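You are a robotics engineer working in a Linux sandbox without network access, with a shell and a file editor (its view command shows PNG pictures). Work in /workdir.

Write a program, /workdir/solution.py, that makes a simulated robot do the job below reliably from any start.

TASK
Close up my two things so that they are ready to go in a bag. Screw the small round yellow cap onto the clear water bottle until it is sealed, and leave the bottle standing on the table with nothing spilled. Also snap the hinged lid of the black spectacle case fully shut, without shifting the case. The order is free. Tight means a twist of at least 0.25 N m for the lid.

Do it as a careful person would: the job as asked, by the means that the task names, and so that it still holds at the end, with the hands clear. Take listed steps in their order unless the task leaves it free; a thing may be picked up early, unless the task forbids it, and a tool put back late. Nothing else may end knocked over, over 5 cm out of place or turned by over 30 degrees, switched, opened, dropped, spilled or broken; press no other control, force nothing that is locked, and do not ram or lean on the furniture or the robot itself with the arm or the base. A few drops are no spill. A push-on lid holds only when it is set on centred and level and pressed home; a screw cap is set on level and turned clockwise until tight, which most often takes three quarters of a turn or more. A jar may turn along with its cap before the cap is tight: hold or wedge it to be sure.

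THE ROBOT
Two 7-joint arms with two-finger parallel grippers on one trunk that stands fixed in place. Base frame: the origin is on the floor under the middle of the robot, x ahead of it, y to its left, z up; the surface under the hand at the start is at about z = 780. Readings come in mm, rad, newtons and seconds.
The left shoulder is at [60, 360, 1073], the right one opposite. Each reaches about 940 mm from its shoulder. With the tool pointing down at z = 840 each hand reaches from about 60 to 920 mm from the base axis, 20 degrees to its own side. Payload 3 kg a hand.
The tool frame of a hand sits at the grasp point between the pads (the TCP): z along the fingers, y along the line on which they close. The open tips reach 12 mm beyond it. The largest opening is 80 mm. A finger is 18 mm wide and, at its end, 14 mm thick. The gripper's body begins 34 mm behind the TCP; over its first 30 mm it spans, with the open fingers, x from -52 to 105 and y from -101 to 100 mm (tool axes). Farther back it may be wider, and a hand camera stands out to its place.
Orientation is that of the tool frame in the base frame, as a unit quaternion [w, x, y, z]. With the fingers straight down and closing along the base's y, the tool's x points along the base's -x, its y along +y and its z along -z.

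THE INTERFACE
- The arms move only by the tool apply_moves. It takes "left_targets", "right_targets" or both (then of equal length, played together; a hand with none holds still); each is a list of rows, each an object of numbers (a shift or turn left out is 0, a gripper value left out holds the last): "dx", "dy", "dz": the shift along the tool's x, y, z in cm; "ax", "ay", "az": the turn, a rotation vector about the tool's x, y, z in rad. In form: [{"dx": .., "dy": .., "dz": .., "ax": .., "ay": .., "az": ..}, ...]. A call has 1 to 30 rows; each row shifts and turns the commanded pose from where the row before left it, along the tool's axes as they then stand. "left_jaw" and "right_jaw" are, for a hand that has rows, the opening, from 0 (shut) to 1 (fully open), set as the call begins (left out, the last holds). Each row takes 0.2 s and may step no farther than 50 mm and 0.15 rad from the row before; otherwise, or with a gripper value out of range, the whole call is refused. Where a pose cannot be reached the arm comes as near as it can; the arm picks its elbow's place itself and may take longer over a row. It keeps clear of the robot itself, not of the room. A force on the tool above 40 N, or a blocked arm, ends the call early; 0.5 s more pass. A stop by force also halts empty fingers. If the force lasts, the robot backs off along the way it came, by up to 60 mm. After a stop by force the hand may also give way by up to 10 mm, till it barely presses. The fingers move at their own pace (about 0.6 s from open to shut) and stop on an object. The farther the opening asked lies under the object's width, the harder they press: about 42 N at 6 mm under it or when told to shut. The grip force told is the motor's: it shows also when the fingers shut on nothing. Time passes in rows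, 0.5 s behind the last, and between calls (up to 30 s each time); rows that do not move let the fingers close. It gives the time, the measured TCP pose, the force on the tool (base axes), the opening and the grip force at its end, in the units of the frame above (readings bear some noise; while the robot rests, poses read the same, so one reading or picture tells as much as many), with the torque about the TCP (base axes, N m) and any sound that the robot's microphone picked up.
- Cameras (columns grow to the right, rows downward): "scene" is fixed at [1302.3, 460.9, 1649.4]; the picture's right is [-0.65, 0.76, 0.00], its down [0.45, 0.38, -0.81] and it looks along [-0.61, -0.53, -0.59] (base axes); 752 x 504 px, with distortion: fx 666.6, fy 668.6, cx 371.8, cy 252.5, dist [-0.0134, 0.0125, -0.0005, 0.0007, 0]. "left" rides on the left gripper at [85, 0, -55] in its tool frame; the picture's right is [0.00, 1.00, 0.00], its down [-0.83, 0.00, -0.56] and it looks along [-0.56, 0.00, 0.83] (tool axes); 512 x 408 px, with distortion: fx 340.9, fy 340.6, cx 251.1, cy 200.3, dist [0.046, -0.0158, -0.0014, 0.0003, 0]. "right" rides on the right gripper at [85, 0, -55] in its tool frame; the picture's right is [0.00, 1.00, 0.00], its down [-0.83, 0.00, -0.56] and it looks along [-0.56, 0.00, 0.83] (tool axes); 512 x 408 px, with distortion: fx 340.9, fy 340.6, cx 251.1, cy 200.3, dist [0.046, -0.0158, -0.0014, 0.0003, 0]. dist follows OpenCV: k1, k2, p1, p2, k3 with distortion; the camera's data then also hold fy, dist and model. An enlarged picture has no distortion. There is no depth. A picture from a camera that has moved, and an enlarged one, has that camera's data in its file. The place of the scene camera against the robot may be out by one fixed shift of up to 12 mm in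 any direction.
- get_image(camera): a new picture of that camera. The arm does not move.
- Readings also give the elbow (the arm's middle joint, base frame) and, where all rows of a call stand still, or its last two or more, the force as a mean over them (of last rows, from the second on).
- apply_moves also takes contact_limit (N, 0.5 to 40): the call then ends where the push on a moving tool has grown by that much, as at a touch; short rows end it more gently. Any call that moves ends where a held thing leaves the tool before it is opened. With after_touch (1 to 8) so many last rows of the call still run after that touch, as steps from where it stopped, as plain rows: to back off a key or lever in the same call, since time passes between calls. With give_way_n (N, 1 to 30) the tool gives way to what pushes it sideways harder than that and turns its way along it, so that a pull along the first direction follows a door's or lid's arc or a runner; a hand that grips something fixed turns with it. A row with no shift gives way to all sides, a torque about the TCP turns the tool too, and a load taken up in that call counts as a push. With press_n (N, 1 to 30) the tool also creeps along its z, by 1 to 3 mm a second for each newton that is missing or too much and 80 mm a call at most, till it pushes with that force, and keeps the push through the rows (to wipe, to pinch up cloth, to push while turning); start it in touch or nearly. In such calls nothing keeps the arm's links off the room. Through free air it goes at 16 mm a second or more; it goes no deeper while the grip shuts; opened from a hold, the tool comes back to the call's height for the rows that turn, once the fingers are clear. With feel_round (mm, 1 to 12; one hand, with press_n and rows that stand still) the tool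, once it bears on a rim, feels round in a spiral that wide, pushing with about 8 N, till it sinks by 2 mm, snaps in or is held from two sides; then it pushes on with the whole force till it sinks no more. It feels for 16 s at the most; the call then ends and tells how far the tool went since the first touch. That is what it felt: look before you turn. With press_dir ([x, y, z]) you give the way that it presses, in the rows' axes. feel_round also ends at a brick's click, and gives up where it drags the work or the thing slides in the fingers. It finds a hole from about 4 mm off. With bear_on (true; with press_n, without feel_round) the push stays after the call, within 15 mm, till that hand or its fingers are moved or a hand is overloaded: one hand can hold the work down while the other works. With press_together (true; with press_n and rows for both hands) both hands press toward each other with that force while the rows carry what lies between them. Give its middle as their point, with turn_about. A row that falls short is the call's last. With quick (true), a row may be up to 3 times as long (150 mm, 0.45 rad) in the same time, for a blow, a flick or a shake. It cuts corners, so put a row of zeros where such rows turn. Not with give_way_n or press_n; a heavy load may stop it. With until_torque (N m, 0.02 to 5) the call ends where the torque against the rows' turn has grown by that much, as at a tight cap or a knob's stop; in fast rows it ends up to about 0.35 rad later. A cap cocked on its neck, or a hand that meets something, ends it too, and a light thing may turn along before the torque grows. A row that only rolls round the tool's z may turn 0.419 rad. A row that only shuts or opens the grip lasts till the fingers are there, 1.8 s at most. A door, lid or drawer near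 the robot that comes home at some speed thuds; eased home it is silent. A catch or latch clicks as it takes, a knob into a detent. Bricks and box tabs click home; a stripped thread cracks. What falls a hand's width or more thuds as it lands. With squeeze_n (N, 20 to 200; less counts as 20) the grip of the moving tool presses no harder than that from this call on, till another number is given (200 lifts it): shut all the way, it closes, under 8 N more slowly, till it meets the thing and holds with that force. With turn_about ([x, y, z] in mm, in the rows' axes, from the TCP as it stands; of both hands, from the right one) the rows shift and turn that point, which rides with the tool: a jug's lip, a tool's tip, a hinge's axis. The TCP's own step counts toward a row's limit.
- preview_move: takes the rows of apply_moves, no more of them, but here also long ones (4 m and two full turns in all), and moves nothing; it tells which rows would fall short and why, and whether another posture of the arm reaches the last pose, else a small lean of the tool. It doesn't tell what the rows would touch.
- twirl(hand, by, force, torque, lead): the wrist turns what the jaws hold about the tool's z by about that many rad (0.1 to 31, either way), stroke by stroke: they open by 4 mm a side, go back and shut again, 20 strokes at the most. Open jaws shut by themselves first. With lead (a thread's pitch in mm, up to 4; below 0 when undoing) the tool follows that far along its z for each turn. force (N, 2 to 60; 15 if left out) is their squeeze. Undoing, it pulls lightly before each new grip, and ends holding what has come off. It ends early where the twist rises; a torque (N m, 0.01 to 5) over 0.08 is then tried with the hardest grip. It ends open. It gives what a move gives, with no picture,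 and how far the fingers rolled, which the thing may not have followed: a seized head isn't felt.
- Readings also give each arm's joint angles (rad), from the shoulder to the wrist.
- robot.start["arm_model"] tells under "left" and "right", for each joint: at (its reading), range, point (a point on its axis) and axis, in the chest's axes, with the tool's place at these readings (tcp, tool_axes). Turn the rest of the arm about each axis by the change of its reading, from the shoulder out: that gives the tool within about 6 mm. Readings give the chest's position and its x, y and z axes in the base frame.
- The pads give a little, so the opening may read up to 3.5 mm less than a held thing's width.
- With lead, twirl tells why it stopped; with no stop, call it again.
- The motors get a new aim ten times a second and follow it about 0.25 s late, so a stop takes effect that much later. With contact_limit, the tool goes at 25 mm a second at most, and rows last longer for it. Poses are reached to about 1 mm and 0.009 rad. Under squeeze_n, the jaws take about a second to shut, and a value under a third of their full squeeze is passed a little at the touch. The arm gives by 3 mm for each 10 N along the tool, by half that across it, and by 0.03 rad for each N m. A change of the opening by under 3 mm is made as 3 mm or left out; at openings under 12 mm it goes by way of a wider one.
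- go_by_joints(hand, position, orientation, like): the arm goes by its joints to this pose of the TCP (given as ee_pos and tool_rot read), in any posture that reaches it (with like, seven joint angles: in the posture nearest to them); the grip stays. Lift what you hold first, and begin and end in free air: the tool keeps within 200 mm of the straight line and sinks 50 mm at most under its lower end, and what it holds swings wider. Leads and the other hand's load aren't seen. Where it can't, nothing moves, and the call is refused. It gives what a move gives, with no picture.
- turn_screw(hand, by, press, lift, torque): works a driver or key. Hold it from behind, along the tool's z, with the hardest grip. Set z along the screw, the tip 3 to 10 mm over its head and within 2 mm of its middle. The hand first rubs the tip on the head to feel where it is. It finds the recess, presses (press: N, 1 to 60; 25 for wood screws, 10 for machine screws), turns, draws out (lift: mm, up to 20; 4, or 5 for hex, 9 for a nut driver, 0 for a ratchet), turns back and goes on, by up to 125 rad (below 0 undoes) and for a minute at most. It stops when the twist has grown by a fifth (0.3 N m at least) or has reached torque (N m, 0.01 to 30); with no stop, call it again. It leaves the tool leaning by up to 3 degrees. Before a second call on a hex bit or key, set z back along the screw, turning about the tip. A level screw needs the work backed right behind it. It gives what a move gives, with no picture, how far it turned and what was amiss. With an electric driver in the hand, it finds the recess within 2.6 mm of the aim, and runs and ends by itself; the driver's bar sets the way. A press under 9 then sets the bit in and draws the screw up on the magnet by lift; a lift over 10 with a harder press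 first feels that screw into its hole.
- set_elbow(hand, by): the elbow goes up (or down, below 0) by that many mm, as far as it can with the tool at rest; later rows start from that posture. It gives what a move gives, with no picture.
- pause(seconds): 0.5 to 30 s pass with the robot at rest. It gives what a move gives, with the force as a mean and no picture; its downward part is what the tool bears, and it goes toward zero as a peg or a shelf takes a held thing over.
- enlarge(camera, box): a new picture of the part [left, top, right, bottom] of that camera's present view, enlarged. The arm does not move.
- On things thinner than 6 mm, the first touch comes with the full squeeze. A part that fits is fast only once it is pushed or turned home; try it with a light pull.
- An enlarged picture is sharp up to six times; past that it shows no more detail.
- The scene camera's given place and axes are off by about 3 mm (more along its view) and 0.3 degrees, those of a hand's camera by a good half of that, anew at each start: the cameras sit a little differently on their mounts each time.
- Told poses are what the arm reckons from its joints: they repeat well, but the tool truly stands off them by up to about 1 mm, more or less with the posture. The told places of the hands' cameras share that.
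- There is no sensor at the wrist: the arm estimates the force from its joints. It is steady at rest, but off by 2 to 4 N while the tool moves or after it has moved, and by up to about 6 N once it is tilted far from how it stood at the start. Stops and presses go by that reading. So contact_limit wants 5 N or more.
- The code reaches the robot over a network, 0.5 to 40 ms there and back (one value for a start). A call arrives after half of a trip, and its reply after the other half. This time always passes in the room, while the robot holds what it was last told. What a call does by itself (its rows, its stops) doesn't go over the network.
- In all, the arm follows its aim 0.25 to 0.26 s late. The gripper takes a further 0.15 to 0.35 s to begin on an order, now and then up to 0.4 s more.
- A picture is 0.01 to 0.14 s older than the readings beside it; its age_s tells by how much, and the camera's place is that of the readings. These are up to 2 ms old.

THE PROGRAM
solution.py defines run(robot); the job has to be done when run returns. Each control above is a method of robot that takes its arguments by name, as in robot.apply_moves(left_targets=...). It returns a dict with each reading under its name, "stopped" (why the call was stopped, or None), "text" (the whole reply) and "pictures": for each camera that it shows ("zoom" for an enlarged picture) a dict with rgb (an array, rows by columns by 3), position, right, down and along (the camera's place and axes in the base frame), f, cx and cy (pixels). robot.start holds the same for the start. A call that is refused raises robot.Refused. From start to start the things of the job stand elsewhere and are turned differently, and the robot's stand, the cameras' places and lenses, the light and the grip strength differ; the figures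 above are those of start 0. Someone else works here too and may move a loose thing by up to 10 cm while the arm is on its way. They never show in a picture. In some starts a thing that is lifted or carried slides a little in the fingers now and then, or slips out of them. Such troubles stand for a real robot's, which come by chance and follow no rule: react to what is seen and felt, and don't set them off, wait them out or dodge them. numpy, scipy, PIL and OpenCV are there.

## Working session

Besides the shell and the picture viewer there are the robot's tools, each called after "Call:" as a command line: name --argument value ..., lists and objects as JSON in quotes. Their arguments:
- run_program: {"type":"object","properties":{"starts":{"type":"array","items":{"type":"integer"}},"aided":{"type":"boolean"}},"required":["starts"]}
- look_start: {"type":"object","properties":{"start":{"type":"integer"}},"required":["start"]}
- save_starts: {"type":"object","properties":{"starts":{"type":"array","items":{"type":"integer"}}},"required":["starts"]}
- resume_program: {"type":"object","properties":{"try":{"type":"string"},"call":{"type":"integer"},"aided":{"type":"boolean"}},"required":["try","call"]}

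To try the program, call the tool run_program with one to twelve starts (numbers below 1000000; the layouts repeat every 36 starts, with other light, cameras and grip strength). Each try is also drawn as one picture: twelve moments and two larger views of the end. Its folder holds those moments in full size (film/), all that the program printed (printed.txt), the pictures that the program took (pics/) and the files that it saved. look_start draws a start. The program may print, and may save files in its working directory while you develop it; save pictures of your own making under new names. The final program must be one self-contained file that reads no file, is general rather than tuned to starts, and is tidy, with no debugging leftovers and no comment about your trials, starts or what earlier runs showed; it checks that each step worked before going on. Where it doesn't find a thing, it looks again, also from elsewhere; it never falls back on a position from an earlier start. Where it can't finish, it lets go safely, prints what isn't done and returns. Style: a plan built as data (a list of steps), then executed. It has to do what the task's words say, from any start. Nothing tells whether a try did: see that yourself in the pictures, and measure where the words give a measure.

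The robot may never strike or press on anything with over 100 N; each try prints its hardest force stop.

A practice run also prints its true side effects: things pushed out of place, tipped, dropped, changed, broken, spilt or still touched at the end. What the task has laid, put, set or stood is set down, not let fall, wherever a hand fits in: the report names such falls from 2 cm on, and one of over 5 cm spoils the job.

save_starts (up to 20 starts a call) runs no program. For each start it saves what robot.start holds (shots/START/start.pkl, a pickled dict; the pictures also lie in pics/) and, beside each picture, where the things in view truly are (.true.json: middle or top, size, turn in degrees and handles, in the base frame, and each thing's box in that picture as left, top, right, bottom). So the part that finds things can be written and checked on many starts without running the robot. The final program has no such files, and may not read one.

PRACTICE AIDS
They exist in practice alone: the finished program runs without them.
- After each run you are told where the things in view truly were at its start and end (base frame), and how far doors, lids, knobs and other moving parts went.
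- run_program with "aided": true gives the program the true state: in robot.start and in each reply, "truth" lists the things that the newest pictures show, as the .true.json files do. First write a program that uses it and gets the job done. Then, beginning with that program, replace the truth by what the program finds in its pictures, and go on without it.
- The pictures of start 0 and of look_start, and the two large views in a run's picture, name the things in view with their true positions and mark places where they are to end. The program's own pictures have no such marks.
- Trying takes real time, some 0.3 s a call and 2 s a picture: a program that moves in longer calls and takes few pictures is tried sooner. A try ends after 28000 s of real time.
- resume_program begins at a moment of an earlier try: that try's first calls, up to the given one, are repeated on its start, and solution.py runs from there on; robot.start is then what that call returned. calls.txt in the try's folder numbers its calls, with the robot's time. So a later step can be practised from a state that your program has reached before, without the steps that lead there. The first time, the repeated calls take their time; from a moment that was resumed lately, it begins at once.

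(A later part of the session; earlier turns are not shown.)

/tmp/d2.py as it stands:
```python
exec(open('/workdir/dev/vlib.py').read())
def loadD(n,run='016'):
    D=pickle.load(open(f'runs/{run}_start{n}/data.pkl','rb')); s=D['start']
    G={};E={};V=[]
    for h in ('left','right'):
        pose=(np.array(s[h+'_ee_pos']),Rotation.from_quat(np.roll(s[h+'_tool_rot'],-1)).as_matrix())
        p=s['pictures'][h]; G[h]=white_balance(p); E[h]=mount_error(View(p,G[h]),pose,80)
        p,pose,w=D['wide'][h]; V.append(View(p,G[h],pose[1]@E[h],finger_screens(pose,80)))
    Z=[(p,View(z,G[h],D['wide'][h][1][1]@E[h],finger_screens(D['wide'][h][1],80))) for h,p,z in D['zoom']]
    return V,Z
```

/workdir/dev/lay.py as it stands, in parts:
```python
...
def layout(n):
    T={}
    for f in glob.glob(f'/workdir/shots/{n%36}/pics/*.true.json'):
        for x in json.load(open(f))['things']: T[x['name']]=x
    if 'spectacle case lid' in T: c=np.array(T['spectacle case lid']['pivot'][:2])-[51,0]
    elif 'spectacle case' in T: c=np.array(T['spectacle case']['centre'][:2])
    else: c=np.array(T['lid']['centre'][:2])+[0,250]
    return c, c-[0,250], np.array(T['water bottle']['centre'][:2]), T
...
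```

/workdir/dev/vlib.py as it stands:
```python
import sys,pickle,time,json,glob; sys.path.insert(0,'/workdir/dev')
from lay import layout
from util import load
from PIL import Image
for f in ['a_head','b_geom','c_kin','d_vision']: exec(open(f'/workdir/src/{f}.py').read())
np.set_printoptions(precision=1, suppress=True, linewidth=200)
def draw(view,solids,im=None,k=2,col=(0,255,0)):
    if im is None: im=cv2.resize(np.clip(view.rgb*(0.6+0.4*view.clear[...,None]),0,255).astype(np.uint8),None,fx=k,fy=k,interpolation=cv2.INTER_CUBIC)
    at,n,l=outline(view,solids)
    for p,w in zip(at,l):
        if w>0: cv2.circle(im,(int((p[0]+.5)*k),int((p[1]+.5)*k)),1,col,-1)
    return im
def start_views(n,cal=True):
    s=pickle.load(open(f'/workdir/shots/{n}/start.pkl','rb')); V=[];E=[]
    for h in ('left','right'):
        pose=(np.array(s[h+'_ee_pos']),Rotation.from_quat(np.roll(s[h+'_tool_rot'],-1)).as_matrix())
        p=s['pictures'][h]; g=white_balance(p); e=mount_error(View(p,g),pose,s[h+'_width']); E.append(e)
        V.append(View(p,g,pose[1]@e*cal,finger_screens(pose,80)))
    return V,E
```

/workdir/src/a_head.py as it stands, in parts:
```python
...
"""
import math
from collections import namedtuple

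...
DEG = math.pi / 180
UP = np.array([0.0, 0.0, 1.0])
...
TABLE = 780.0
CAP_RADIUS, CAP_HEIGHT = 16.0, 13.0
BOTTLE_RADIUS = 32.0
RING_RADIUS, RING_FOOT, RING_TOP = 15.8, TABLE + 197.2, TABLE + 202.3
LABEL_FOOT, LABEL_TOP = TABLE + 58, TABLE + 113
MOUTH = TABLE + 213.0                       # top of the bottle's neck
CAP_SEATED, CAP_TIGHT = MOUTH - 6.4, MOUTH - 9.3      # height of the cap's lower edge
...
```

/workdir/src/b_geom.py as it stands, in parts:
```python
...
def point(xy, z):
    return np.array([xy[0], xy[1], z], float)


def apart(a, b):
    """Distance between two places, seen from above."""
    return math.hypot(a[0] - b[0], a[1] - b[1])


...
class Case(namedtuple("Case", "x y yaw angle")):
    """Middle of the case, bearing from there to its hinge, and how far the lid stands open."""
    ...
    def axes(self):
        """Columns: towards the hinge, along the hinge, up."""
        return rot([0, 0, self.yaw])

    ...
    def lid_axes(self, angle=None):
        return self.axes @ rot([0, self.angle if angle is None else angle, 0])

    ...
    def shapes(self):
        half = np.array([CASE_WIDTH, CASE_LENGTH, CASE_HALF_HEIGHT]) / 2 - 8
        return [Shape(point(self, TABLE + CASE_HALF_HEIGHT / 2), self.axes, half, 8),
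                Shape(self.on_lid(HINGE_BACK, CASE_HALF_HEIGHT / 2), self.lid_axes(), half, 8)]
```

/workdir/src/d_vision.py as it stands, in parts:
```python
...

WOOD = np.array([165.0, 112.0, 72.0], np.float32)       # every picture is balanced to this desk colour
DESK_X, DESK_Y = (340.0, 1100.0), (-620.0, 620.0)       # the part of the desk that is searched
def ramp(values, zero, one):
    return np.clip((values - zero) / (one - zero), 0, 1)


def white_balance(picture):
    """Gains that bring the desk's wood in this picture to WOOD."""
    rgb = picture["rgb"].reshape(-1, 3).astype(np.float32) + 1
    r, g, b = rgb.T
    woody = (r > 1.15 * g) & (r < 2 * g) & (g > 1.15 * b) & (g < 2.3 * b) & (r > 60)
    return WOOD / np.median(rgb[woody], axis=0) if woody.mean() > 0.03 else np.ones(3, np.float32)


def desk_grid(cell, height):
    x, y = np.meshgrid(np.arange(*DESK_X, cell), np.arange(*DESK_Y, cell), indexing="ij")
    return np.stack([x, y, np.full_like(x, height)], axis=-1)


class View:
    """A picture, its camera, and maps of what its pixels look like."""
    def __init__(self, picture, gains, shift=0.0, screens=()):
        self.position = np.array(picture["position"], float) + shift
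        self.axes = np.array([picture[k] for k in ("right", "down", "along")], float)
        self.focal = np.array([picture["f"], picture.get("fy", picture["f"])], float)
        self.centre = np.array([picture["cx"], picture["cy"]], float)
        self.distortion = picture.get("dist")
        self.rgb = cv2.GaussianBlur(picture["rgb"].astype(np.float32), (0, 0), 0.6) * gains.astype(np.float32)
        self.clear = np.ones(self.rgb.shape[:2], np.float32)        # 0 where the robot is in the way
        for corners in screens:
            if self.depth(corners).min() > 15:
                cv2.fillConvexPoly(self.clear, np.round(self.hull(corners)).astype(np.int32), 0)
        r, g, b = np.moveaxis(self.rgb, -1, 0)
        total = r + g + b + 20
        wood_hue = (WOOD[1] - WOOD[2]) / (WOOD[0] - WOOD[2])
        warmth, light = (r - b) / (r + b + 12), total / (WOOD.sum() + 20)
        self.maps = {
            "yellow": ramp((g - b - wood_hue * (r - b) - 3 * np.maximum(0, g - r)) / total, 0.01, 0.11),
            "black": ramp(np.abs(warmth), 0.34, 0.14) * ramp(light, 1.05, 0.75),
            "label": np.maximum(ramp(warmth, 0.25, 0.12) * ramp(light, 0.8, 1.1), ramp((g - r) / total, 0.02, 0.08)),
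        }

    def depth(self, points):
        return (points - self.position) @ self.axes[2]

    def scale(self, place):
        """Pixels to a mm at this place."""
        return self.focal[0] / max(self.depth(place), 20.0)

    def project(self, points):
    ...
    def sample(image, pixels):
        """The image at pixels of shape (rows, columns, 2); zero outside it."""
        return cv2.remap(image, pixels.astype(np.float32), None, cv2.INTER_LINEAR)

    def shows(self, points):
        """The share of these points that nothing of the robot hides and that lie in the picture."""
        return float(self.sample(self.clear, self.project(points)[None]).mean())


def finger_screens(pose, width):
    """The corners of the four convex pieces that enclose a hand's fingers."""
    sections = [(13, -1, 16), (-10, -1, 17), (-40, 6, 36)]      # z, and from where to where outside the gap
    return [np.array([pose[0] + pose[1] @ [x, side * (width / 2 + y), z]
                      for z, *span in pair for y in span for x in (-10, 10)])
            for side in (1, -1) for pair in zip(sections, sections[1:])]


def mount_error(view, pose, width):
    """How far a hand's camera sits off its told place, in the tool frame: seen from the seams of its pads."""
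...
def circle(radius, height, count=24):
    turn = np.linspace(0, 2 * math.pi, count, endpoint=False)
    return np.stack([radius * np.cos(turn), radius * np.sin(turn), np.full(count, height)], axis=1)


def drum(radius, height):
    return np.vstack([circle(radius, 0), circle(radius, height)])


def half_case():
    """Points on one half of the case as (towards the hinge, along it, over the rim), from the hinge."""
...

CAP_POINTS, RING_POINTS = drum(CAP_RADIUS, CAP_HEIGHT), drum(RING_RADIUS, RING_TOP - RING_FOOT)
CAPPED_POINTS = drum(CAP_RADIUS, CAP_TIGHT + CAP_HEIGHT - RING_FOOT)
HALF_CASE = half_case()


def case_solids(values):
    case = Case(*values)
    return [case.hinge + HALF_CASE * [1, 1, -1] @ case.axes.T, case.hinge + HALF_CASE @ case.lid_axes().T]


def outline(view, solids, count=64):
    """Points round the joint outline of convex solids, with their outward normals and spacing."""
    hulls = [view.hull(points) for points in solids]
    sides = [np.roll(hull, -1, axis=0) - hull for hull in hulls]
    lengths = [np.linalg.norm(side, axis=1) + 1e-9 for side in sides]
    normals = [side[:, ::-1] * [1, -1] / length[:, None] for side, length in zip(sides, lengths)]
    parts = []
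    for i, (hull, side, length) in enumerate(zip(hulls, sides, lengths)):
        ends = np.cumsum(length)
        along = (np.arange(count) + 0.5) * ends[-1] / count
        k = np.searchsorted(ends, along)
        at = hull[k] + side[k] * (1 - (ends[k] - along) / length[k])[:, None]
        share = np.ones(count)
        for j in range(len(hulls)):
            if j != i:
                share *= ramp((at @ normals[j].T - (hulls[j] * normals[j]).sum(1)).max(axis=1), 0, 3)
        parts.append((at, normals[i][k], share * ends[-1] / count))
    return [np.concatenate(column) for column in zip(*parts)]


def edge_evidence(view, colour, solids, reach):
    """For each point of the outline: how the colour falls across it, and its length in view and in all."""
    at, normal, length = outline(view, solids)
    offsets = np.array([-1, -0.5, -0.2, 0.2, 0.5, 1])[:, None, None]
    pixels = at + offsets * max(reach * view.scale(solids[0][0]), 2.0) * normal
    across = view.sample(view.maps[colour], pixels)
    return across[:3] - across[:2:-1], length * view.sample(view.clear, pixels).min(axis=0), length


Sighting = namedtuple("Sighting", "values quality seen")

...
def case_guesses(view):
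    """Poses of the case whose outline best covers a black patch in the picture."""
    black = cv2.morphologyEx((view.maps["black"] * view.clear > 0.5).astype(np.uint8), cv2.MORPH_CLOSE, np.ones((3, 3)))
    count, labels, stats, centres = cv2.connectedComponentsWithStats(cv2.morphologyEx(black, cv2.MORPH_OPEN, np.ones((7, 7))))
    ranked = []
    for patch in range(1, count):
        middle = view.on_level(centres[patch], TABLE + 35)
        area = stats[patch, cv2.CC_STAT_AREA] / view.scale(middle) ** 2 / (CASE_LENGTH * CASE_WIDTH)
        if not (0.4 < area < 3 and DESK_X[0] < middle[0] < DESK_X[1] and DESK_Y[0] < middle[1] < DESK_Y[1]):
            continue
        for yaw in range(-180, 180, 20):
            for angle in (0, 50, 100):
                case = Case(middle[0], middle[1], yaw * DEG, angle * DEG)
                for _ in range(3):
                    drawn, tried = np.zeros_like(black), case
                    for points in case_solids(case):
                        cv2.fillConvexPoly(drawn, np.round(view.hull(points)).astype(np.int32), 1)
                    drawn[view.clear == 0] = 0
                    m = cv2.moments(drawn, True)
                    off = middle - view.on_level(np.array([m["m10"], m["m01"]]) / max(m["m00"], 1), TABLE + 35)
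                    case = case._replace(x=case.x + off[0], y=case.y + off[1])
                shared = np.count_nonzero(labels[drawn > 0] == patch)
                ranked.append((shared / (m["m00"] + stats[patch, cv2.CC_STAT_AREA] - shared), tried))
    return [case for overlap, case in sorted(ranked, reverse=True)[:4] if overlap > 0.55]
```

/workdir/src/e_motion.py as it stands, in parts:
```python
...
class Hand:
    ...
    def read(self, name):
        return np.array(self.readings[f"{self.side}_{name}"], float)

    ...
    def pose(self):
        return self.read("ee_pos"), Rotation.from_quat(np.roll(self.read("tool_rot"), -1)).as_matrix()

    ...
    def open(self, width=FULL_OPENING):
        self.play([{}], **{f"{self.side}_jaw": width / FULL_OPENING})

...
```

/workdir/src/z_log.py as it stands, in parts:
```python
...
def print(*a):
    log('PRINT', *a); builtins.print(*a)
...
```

View /tmp/m.png

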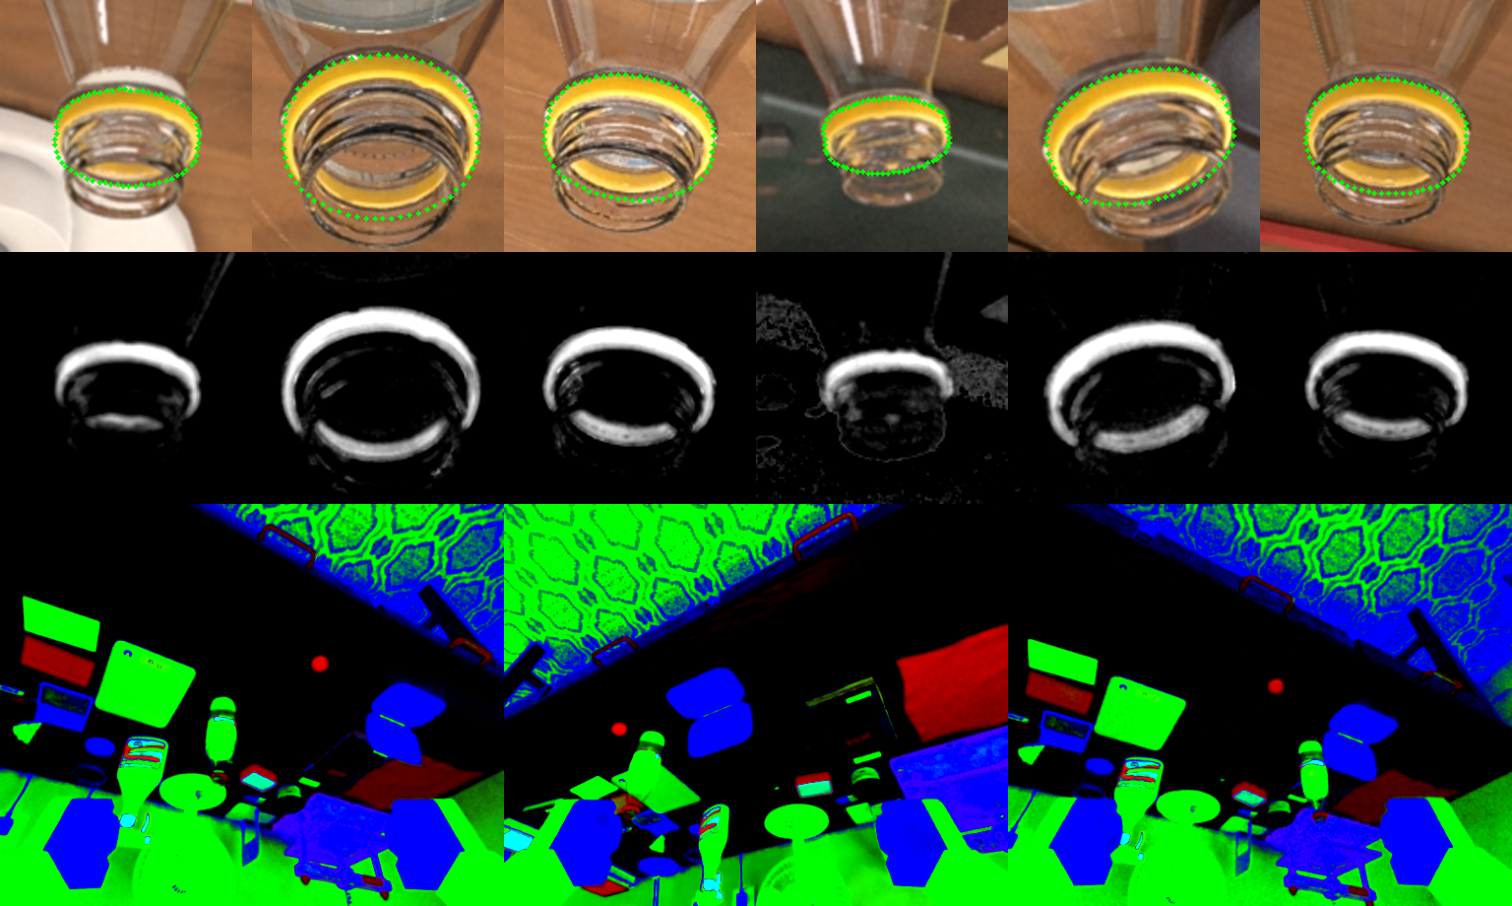

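```bash
cd /workdir && cp -r src dev/src_ctx2 && python - <<'E'
import re
p='src/d_vision.py'; s=open(p).read()
s=s.replace('''        for corners in screens:
            if self.depth(corners).min() > 15:
                cv2.fillConvexPoly(self.clear, np.round(self.hull(corners)).astype(np.int32), 0)
        r, g, b = np.moveaxis(self.rgb, -1, 0)
''','''        self.clear = self.without(screens).clear
        r, g, b = np.moveaxis(self.rgb, -1, 0)
''')
s=s.replace('''            "label": np.maximum(ramp(warmth, 0.25, 0.12) * ramp(light, 0.8, 1.1), ramp((g - r) / total, 0.02, 0.08)),
        }
''','''            "pale": np.maximum(ramp(warmth, 0.25, 0.12) * ramp(light, 0.8, 1.1), ramp((g - r) / total, 0.02, 0.08)),
            "wood": ramp(off_wood, 0.085, 0.06) * ramp(light, 0.58, 0.68),
        }

    def without(self, solids):
        """The same view with what these convex solids cover left out."""
        view = copy.copy(self)
        view.clear = self.clear.copy()
        for corners in solids:
            if self.depth(corners).min() > 15:
                cv2.fillConvexPoly(view.clear, np.round(self.hull(corners)).astype(np.int32), 0)
        return view
''')
s=s.replace('''        self.maps = {
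''','''        off_wood = np.linalg.norm(self.rgb / total[..., None] - WOOD / (WOOD.sum() + 20), axis=2)
        self.maps = {
''')
s=s.replace('''    def shows(self, points):
        """The share of these points that nothing of the robot hides and that lie in the picture."""
        return float(self.sample(self.clear, self.project(points)[None]).mean())
''','''    def at(self, image, points):
        """One of the view's maps where these points appear."""
        return self.sample(image, self.project(points)[None])[0]

    def shows(self, points):
        """The share of these points that nothing hides and that lie in the picture."""
        return float(self.at(self.clear, points).mean())
''')
i=s.index('CAP_POINTS, RING_POINTS =')
s=s[:i]+'''CAP_POINTS, RING_POINTS = drum(CAP_RADIUS, CAP_HEIGHT), drum(RING_RADIUS, RING_TOP - RING_FOOT)
HALF_CASE = half_case()


def case_solids(values):
    case = Case(*values)
    return [case.hinge + HALF_CASE * [1, 1, -1] @ case.axes.T, case.hinge + HALF_CASE @ case.lid_axes().T]


def bottle_solids(xy):
    body = np.vstack([drum(BOTTLE_RADIUS + 3, 140), circle(RING_RADIUS + 4, MOUTH - TABLE)])
    return [body + point(xy, TABLE)]


def outline(view, solids, count=64):
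    """Points round the joint outline of convex solids, with their outward normals and spacing."""
    hulls = [view.hull(points) for points in solids]
    sides = [np.roll(hull, -1, axis=0) - hull for hull in hulls]
    lengths = [np.linalg.norm(side, axis=1) + 1e-9 for side in sides]
    normals = [side[:, ::-1] * [1, -1] / length[:, None] for side, length in zip(sides, lengths)]
    parts = []
    for i, (hull, side, length) in enumerate(zip(hulls, sides, lengths)):
        ends = np.cumsum(length)
        along = (np.arange(count) + 0.5) * ends[-1] / count
        k = np.searchsorted(ends, along)
        at = hull[k] + side[k] * (1 - (ends[k] - along) / length[k])[:, None]
        share = np.ones(count)
        for j in range(len(hulls)):
            if j != i:
                share *= ramp((at @ normals[j].T - (hulls[j] * normals[j]).sum(1)).max(axis=1), 0, 3)
        parts.append((at, normals[i][k], share * ends[-1] / count))
    return [np.concatenate(column) for column in zip(*parts)]


# What is fitted: its colour, its solids for given values, what change of each value counts as a mm,
# and which side of the outline is used (1 the one towards the camera, -1 the far one, 0 all).
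Model = namedtuple("Model", "colour solids units side")
Sighting = namedtuple("Sighting", "values quality seen")

CASE = Model("black", case_solids, (1, 1, 0.8 * DEG, 0.8 * DEG), 0)
LYING_CAP = Model("yellow", lambda xy: [CAP_POINTS + point(xy, TABLE)], (1, 1), 0)
RING = Model("yellow", lambda xy: [RING_POINTS + point(xy, RING_FOOT)], (1, 1), 1)


def edge_evidence(view, model, values, reach):
    """For each point of the outline: how the colour falls across it, and its share, in view or not."""
    solids = model.solids(values)
    at, normal, length = outline(view, solids)
    if model.side:
        top, foot = view.project(solids[0].mean(axis=0) + [UP, -UP])
        length = length * ramp(model.side * normal @ (foot - top) / (np.linalg.norm(foot - top) + 1e-9), -0.3, -0.1)
    offsets = np.array([-1, -0.5, -0.2, 0.2, 0.5, 1])[:, None, None]
    pixels = at + offsets * max(reach * view.scale(solids[0][0]), 2.0) * normal
    across = view.sample(view.maps[model.colour], pixels)
    return across[:3] - across[:2:-1], length * view.sample(view.clear, pixels).min(axis=0) / (length.sum() + 1e-9)


def fit(views, model, start, reaches):
    """Moves a model until its outline lies on the edge of its colour, searching ever less widely.

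    The quality is the share of the visible outline that is a true edge.
    """
    values, units = np.array(start, float), np.array(model.units, float)
    for reach in reaches:
        def loss(change):
            evidence = (edge_evidence(view, model, values + change * units, reach) for view in views)
            return -sum(falls.mean(axis=0) @ shares for falls, shares in evidence)
        simplex = np.vstack([np.zeros(len(values)), 0.7 * reach * np.eye(len(values))])
        best = minimize(loss, simplex[0], method="Nelder-Mead",
                        options=dict(initial_simplex=simplex, xatol=0.04 * reach, fatol=1, maxfev=220))
        values = values + best.x * units
    evidence = [edge_evidence(view, model, values, reaches[-1]) for view in views]
    good = sum(shares @ (falls.max(axis=0) > 0.3) for falls, shares in evidence)
    seen = [shares.sum() for _, shares in evidence]
    return Sighting(values, good / max(sum(seen), 1e-6), max(seen))


# ---------------------------------------------------------------- where the things may be

def yellow_spots(view, height, inner, count):
    """Places where a level disc or ring of the cap's size at this height looks yellow, and its rim doesn't."""
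    grid = desk_grid(2.0, height)
    yellow = view.sample(view.maps["yellow"] * view.clear, view.project(grid))
    radius = 2 * np.hypot(*np.mgrid[-18:19, -18:19])
    spot, rim = (radius >= inner) & (radius <= CAP_RADIUS + 1), (radius >= 26) & (radius <= 34)
    score = cv2.filter2D(yellow, -1, spot / spot.sum() - rim / rim.sum())
    rows, columns = np.nonzero((score >= cv2.dilate(score, np.ones((13, 13)))) & (score > 0.04))
    return [grid[rows[i], columns[i], :2] for i in np.argsort(-score[rows, columns])[:count]]


def yellow_top(view, xy, height):
    """How yellow the middle of a cap would be whose top is there."""
    disc = np.vstack([circle(3, 0), circle(7, 0)]) + point(xy, height)
    clear = view.at(view.clear, disc)
    return float(clear @ view.at(view.maps["yellow"], disc) / max(clear.sum(), 1))


def bottle_body(views, xy):
    """How far the views agree that the bottle's pale body stands there; black things may hide it."""
    body = np.vstack([circle(18, z) for z in np.linspace(20, 120, 6)]) + point(xy, TABLE)
    shares = [(view.at(view.maps["pale"] * view.clear, body).mean(),
               view.at((1 - view.maps["black"] * (1 - view.maps["pale"])) * view.clear, body).mean()) for view in views]
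    return min([pale / shown for pale, shown in shares if shown > 0.3], default=0.0)


def case_guesses(view):
    """Poses of the case whose outline best covers a black patch in the picture."""
'''+s[s.index('    black = cv2.morphologyEx((view.maps["black"]'):]
s=s.rstrip()+'''


def find_case(views, last):
    """The case, near where it was last seen or else anywhere."""
    fits = [fit(views, CASE, last, (9, 3))] if last else []
    if not fits or fits[0].quality < 0.85:
        fits += [fit(views, CASE, guess, (9, 3)) for view in views for guess in case_guesses(view)]
    fits = [found for found in fits if found.quality > 0.6 and found.seen > 0.6]
    return Case(*max(fits, key=lambda found: found.quality).values) if fits else None


class Eyes:
    """The two hand cameras."""

    def __init__(self, robot, hands):
        self.robot, self.hands = robot, hands
        self.gains, self.mounts = {}, {}
        for hand in hands:
            picture = robot.start["pictures"][hand.side]
            self.gains[hand] = white_balance(picture)
            self.mounts[hand] = mount_error(View(picture, self.gains[hand]), hand.pose, hand.width)

    def develop(self, hand, picture):
        screens = finger_screens(hand.pose, hand.width)
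        for other in self.hands:
            if other is not hand and other.pose[0][2] > RING_FOOT:
                screens += finger_screens(other.pose, other.width)
                screens += [b.centre + b.radius * GLOBE for b in other.arm.shapes(other.posture)]
        view = View(picture, self.gains[hand], hand.pose[1] @ self.mounts[hand], screens)
        view.hand = hand
        return view

    def look(self, hand):
        return self.develop(hand, self.robot.get_image(camera=hand.side)["pictures"][hand.side])

    def closer(self, view, place):
        """An enlarged picture round the place."""
        size = np.array(view.clear.shape[::-1])
        half = size / 2 * np.clip(70 * view.scale(place) / size[1], 1 / 6, 1)
        middle = np.clip(view.project(place), half, size - half)
        box = np.concatenate([middle - half, middle + half]).round().tolist()
        return self.develop(view.hand, self.robot.enlarge(camera=view.hand.side, box=box)["pictures"]["zoom"])

    def confirm(self, views, model, guesses, screens=()):
        """Yields the likeliest guesses that hold in an enlarged picture, each with that picture."""
        rough = [fit([view.without(screens)], model, guess, (5, 2)) for view, guess in guesses]
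        tried = []
        for xy, quality, seen in sorted(rough, key=lambda found: -found.quality * min(found.seen, 0.7)):
            if quality < 0.6 or seen < 0.25 or len(tried) == 3 or any(apart(xy, other) < 12 for other in tried):
                continue
            tried.append(xy)
            points = model.solids(xy)[0]
            for view in sorted(views, key=lambda view: -view.scale(points[0]) * view.without(screens).shows(points) ** 2):
                if view.without(screens).shows(points) > 0.25:
                    close = self.closer(view, points.mean(axis=0)).without(screens)
                    found = fit([close], model, xy, (5, 2, 1))
                    if found.quality > 0.85 and found.seen > 0.25:
                        yield found.values, close

    def find_cap(self, views, bottle):
        """Where the cap lies on the desk."""
        screens = [] if bottle is None else bottle_solids(bottle)
        guesses = [(view, xy) for view in views for xy in yellow_spots(view.without(screens), TABLE + CAP_HEIGHT / 2, 0, 4)]
        for xy, close in self.confirm(views, LYING_CAP, guesses, screens):
            if yellow_top(close, xy, TABLE + CAP_HEIGHT) > 0.7:
                return xy
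        return None

    def find_bottle(self, views):
        """Where the bottle stands, and the height of the cap's lower edge if that is on it."""
        guesses = [(view, xy) for view in views for height, inner in ((RING_TOP - 2, 13), (MOUTH - 5, 0))
                   for xy in yellow_spots(view, height, inner, 12) if bottle_body(views, xy) > 0.55]
        for xy, close in self.confirm(views, RING, guesses):
            if yellow_top(close, xy, CAP_TIGHT + CAP_HEIGHT + 1) < 0.75:
                return xy, None
            cap = Model("yellow", lambda z: [CAP_POINTS + point(xy, z[0])], (1,), -1)
            found = fit([close], cap, [CAP_SEATED], (6, 2, 1))
            if found.quality > 0.6:
                return xy, found.values[0]
        return None, None
'''
s=s.replace('''HALF_CASE = half_case()
''','''HALF_CASE = half_case()
GLOBE = np.vstack([circle(math.cos(a), math.sin(a), 10) for a in np.linspace(-1.3, 1.3, 5)])
''',1)
open(p,'w').write(s)
p='src/a_head.py'; s=open(p).read()
s=s.replace('import math\nfrom collections import namedtuple','import copy\nimport math\nfrom collections import Counter, namedtuple')
s=s.replace('LABEL_FOOT, LABEL_TOP = TABLE + 58, TABLE + 113\n','')
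open(p,'w').write(s)
E
cat > /tmp/d4.py <<'E'
exec(open('/tmp/d2.py').read())
M=[]
for n in (0,2,5,10,12,17,20,31):
    V,Z=loadD(n); c,cap,b,T=layout(n); t=time.time()
    k=find_case(V,None); f=fit(V,CASE,k,(3,))
    print(n,'case',np.array(k)/[1,1,DEG,DEG]-[*c,0,100],'%.2f %.2f'%(f.quality,time.time()-t))
    G=[(v,xy,bottle_body(V,xy)) for v in V for h,i in ((RING_TOP-2,13),(MOUTH-5,0)) for xy in yellow_spots(v,h,i,12)]
    print('  ring',[(int(apart(f.values,b)),round(bd,2),round(f.quality,2)) for v,xy,bd in G if bd>.45 for f in [fit([v],RING,xy,(5,2))]].__repr__().replace('np.float64','').replace('np.float32',''))
    print('  zoom',[(int(apart(f.values,b)),round(float(f.quality),2),round(yellow_top(v,f.values,CAP_TIGHT+14),2)) for p,v in Z if p[2]>900 for f in [fit([v],RING,p[:2],(5,2,1))] if f.quality>.5])
    S=bottle_solids(b)
    print('  cap',[(int(apart(f.values,cap)),round(float(f.quality),2),round(float(f.seen),2)) for v in V for xy in yellow_spots(v.without(S),786,0,4) for f in [fit([v.without(S)],LYING_CAP,xy,(5,2))] if f.quality>.5])
    g=desk_grid(2.5,TABLE)
    M.append(np.stack([v.sample(v.maps['wood']*v.clear,v.project(g)) for v in V]+[g[...,0]*0],-1)[::-1,::-1]*255)
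Image.fromarray(np.vstack([np.hstack(M[i:i+3]) for i in (0,3,5)]).astype(np.uint8)).save('/tmp/m.png')
E
python /tmp/d4.py | cut -c1-330
```

```text
0 case [-0.9 -0.  -0.2 -0.4] 0.94 0.67
  ring [(172, (0.81), (0.59)), (0, (0.88), (0.94)), (192, (0.85), (0.7)), (192, (0.95), (0.73)), (171, (0.76), (0.59)), (192, (0.95), (0.73)), (0, (0.87), (0.94))]
  zoom [(389, 0.55, 0.0), (3, 1.0, 0.12), (3, 1.0, 0.12)]
  cap [(4, 1.0, 1.0), (514, 0.72, 1.0), (2, 1.0, 1.0), (517, 0.67, 1.0)]
2 case [-0.9 -1.6 -0.4  0.6] 0.94 0.90
  ring [(3, (0.53), (0.68)), (3, (0.85), (0.68)), (170, (0.81), (0.54)), (135, (0.88), (0.7)), (0, (0.85), (0.89)), (149, (0.92), (0.57)), (174, (0.72), (0.11)), (170, (0.77), (0.51)), (135, (0.93), (0.7)), (0, (0.78), (0.89)), (136, (0.89), (0.52))]
  zoom [(6, 1.0, 0.01), (6, 0.95, 0.01), (3, 1.0, 0.0), (3, 1.0, 0.0)]
  cap [(3, 1.0, 1.0), (413, 0.66, 1.0), (515, 0.62, 1.0), (1, 1.0, 1.0), (415, 0.69, 1.0), (575, 0.53, 1.0)]
5 case [-0.6  1.5 -0.4  0.7] 0.95 0.71
  ring [(2, (0.86), (0.84)), (2, (0.74), (0.84)), (367, (0.64), (0.57)), (5, (0.85), (0.89)), (333, (0.79), (0.72)), (370, (0.55), (0.22)), (5, (0.52), (0.89)), (367, (0.55), (0.57)), (333, (0.77), (0.72)), (331, (0.72), (0.53))]
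  zoom [(2, 1.0, 0.0), (289, 0.52, 0.71), (2, 1.0, 0.0), (2, 1.0, 0.03), (2, 1.0, 0.03)]
  cap [(1, 1.0, 1.0), (422, 0.81, 1.0), (0, 1.0, 1.0), (422, 0.64, 1.0), (544, 0.53, 1.0)]
10 case [-1.7 -0.2 -0.4 -0.2] 0.95 0.93
  ring [(4, (0.9), (0.91)), (4, (0.66), (0.91)), (308, (0.74), (0.54)), (2, (0.9), (0.84)), (312, (0.85), (0.68)), (308, (0.63), (0.54)), (2, (0.92), (0.84)), (312, (0.87), (0.68))]
  zoom [(1, 1.0, 0.0), (1, 1.0, 0.0), (0, 1.0, 0.15), (0, 1.0, 0.14)]
  cap [(3, 1.0, 1.0), (2, 1.0, 0.64), (344, 0.52, 1.0), (417, 0.52, 1.0), (441, 0.5, 1.0)]
12 case [-1.5 -0.8 -0.2 -0.9] 0.94 0.74
  ring [(28, (0.58), (0.57)), (155, (0.77), (0.48)), (4, (0.89), (0.88)), (150, (0.82), (0.65)), (155, (0.74), (0.45)), (4, (0.83), (0.88))]
  zoom [(362, 0.54, 0.0), (394, 0.54, 0.0), (1, 1.0, 0.12), (1, 1.0, 0.02), (1, 1.0, 0.01)]
  cap [(0, 1.0, 1.0), (661, 0.53, 1.0), (2, 1.0, 1.0), (343, 0.53, 1.0)]
17 case [-2.6 -1.  -0.3  1.1] 0.95 0.85
  ring [(6, (0.89), (0.68)), (35, (0.6), (0.59)), (430, (0.78), (0.49)), (396, (0.91), (0.73)), (7, (0.88), (0.79)), (433, (0.77), (0.57)), (430, (0.67), (0.49)), (430, (0.68), (0.49)), (396, (0.92), (0.73)), (7, (0.7), (0.79)), (394, (0.81), (0.57))]
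  zoom [(52, 0.54, 0.0), (2, 1.0, 0.05), (2, 0.92, 0.02), (2, 0.84, 0.02)]
  cap [(3, 1.0, 1.0), (451, 0.61, 1.0), (0, 1.0, 1.0), (519, 0.5, 1.0)]
20 case [-1.8 -1.4 -0.9  0.5] 0.90 0.76
  ring [(2, (0.91), (0.87)), (2, (0.93), (0.87)), (417, (0.79), (0.46)), (0, (0.91), (0.89)), (401, (0.86), (0.73)), (401, (0.91), (0.68)), (401, (0.91), (0.7)), (416, (0.72), (0.46)), (0, (0.91), (0.89))]
  zoom [(1, 1.0, 0.11), (1, 1.0, 0.11), (3, 1.0, 0.03), (3, 1.0, 0.02)]
  cap [(1, 1.0, 0.68), (406, 0.78, 1.0), (537, 0.66, 1.0), (2, 1.0, 0.65), (414, 0.62, 1.0)]
31 case [-3.6 -2.5 -0.5  0.8] 0.95 0.87
  ring [(5, (0.87), (0.94)), (5, (0.53), (0.94)), (163, (0.71), (0.48)), (5, (0.88), (0.88)), (146, (0.76), (0.68)), (165, (0.79), (0.55)), (163, (0.7), (0.48)), (146, (0.77), (0.68)), (5, (0.83), (0.88))]
  zoom [(2, 1.0, 0.0), (2, 1.0, 0.0), (1, 1.0, 0.0), (1, 1.0, 0.0)]
  cap [(4, 1.0, 1.0), (467, 0.67, 1.0), (3, 1.0, 1.0)]
```

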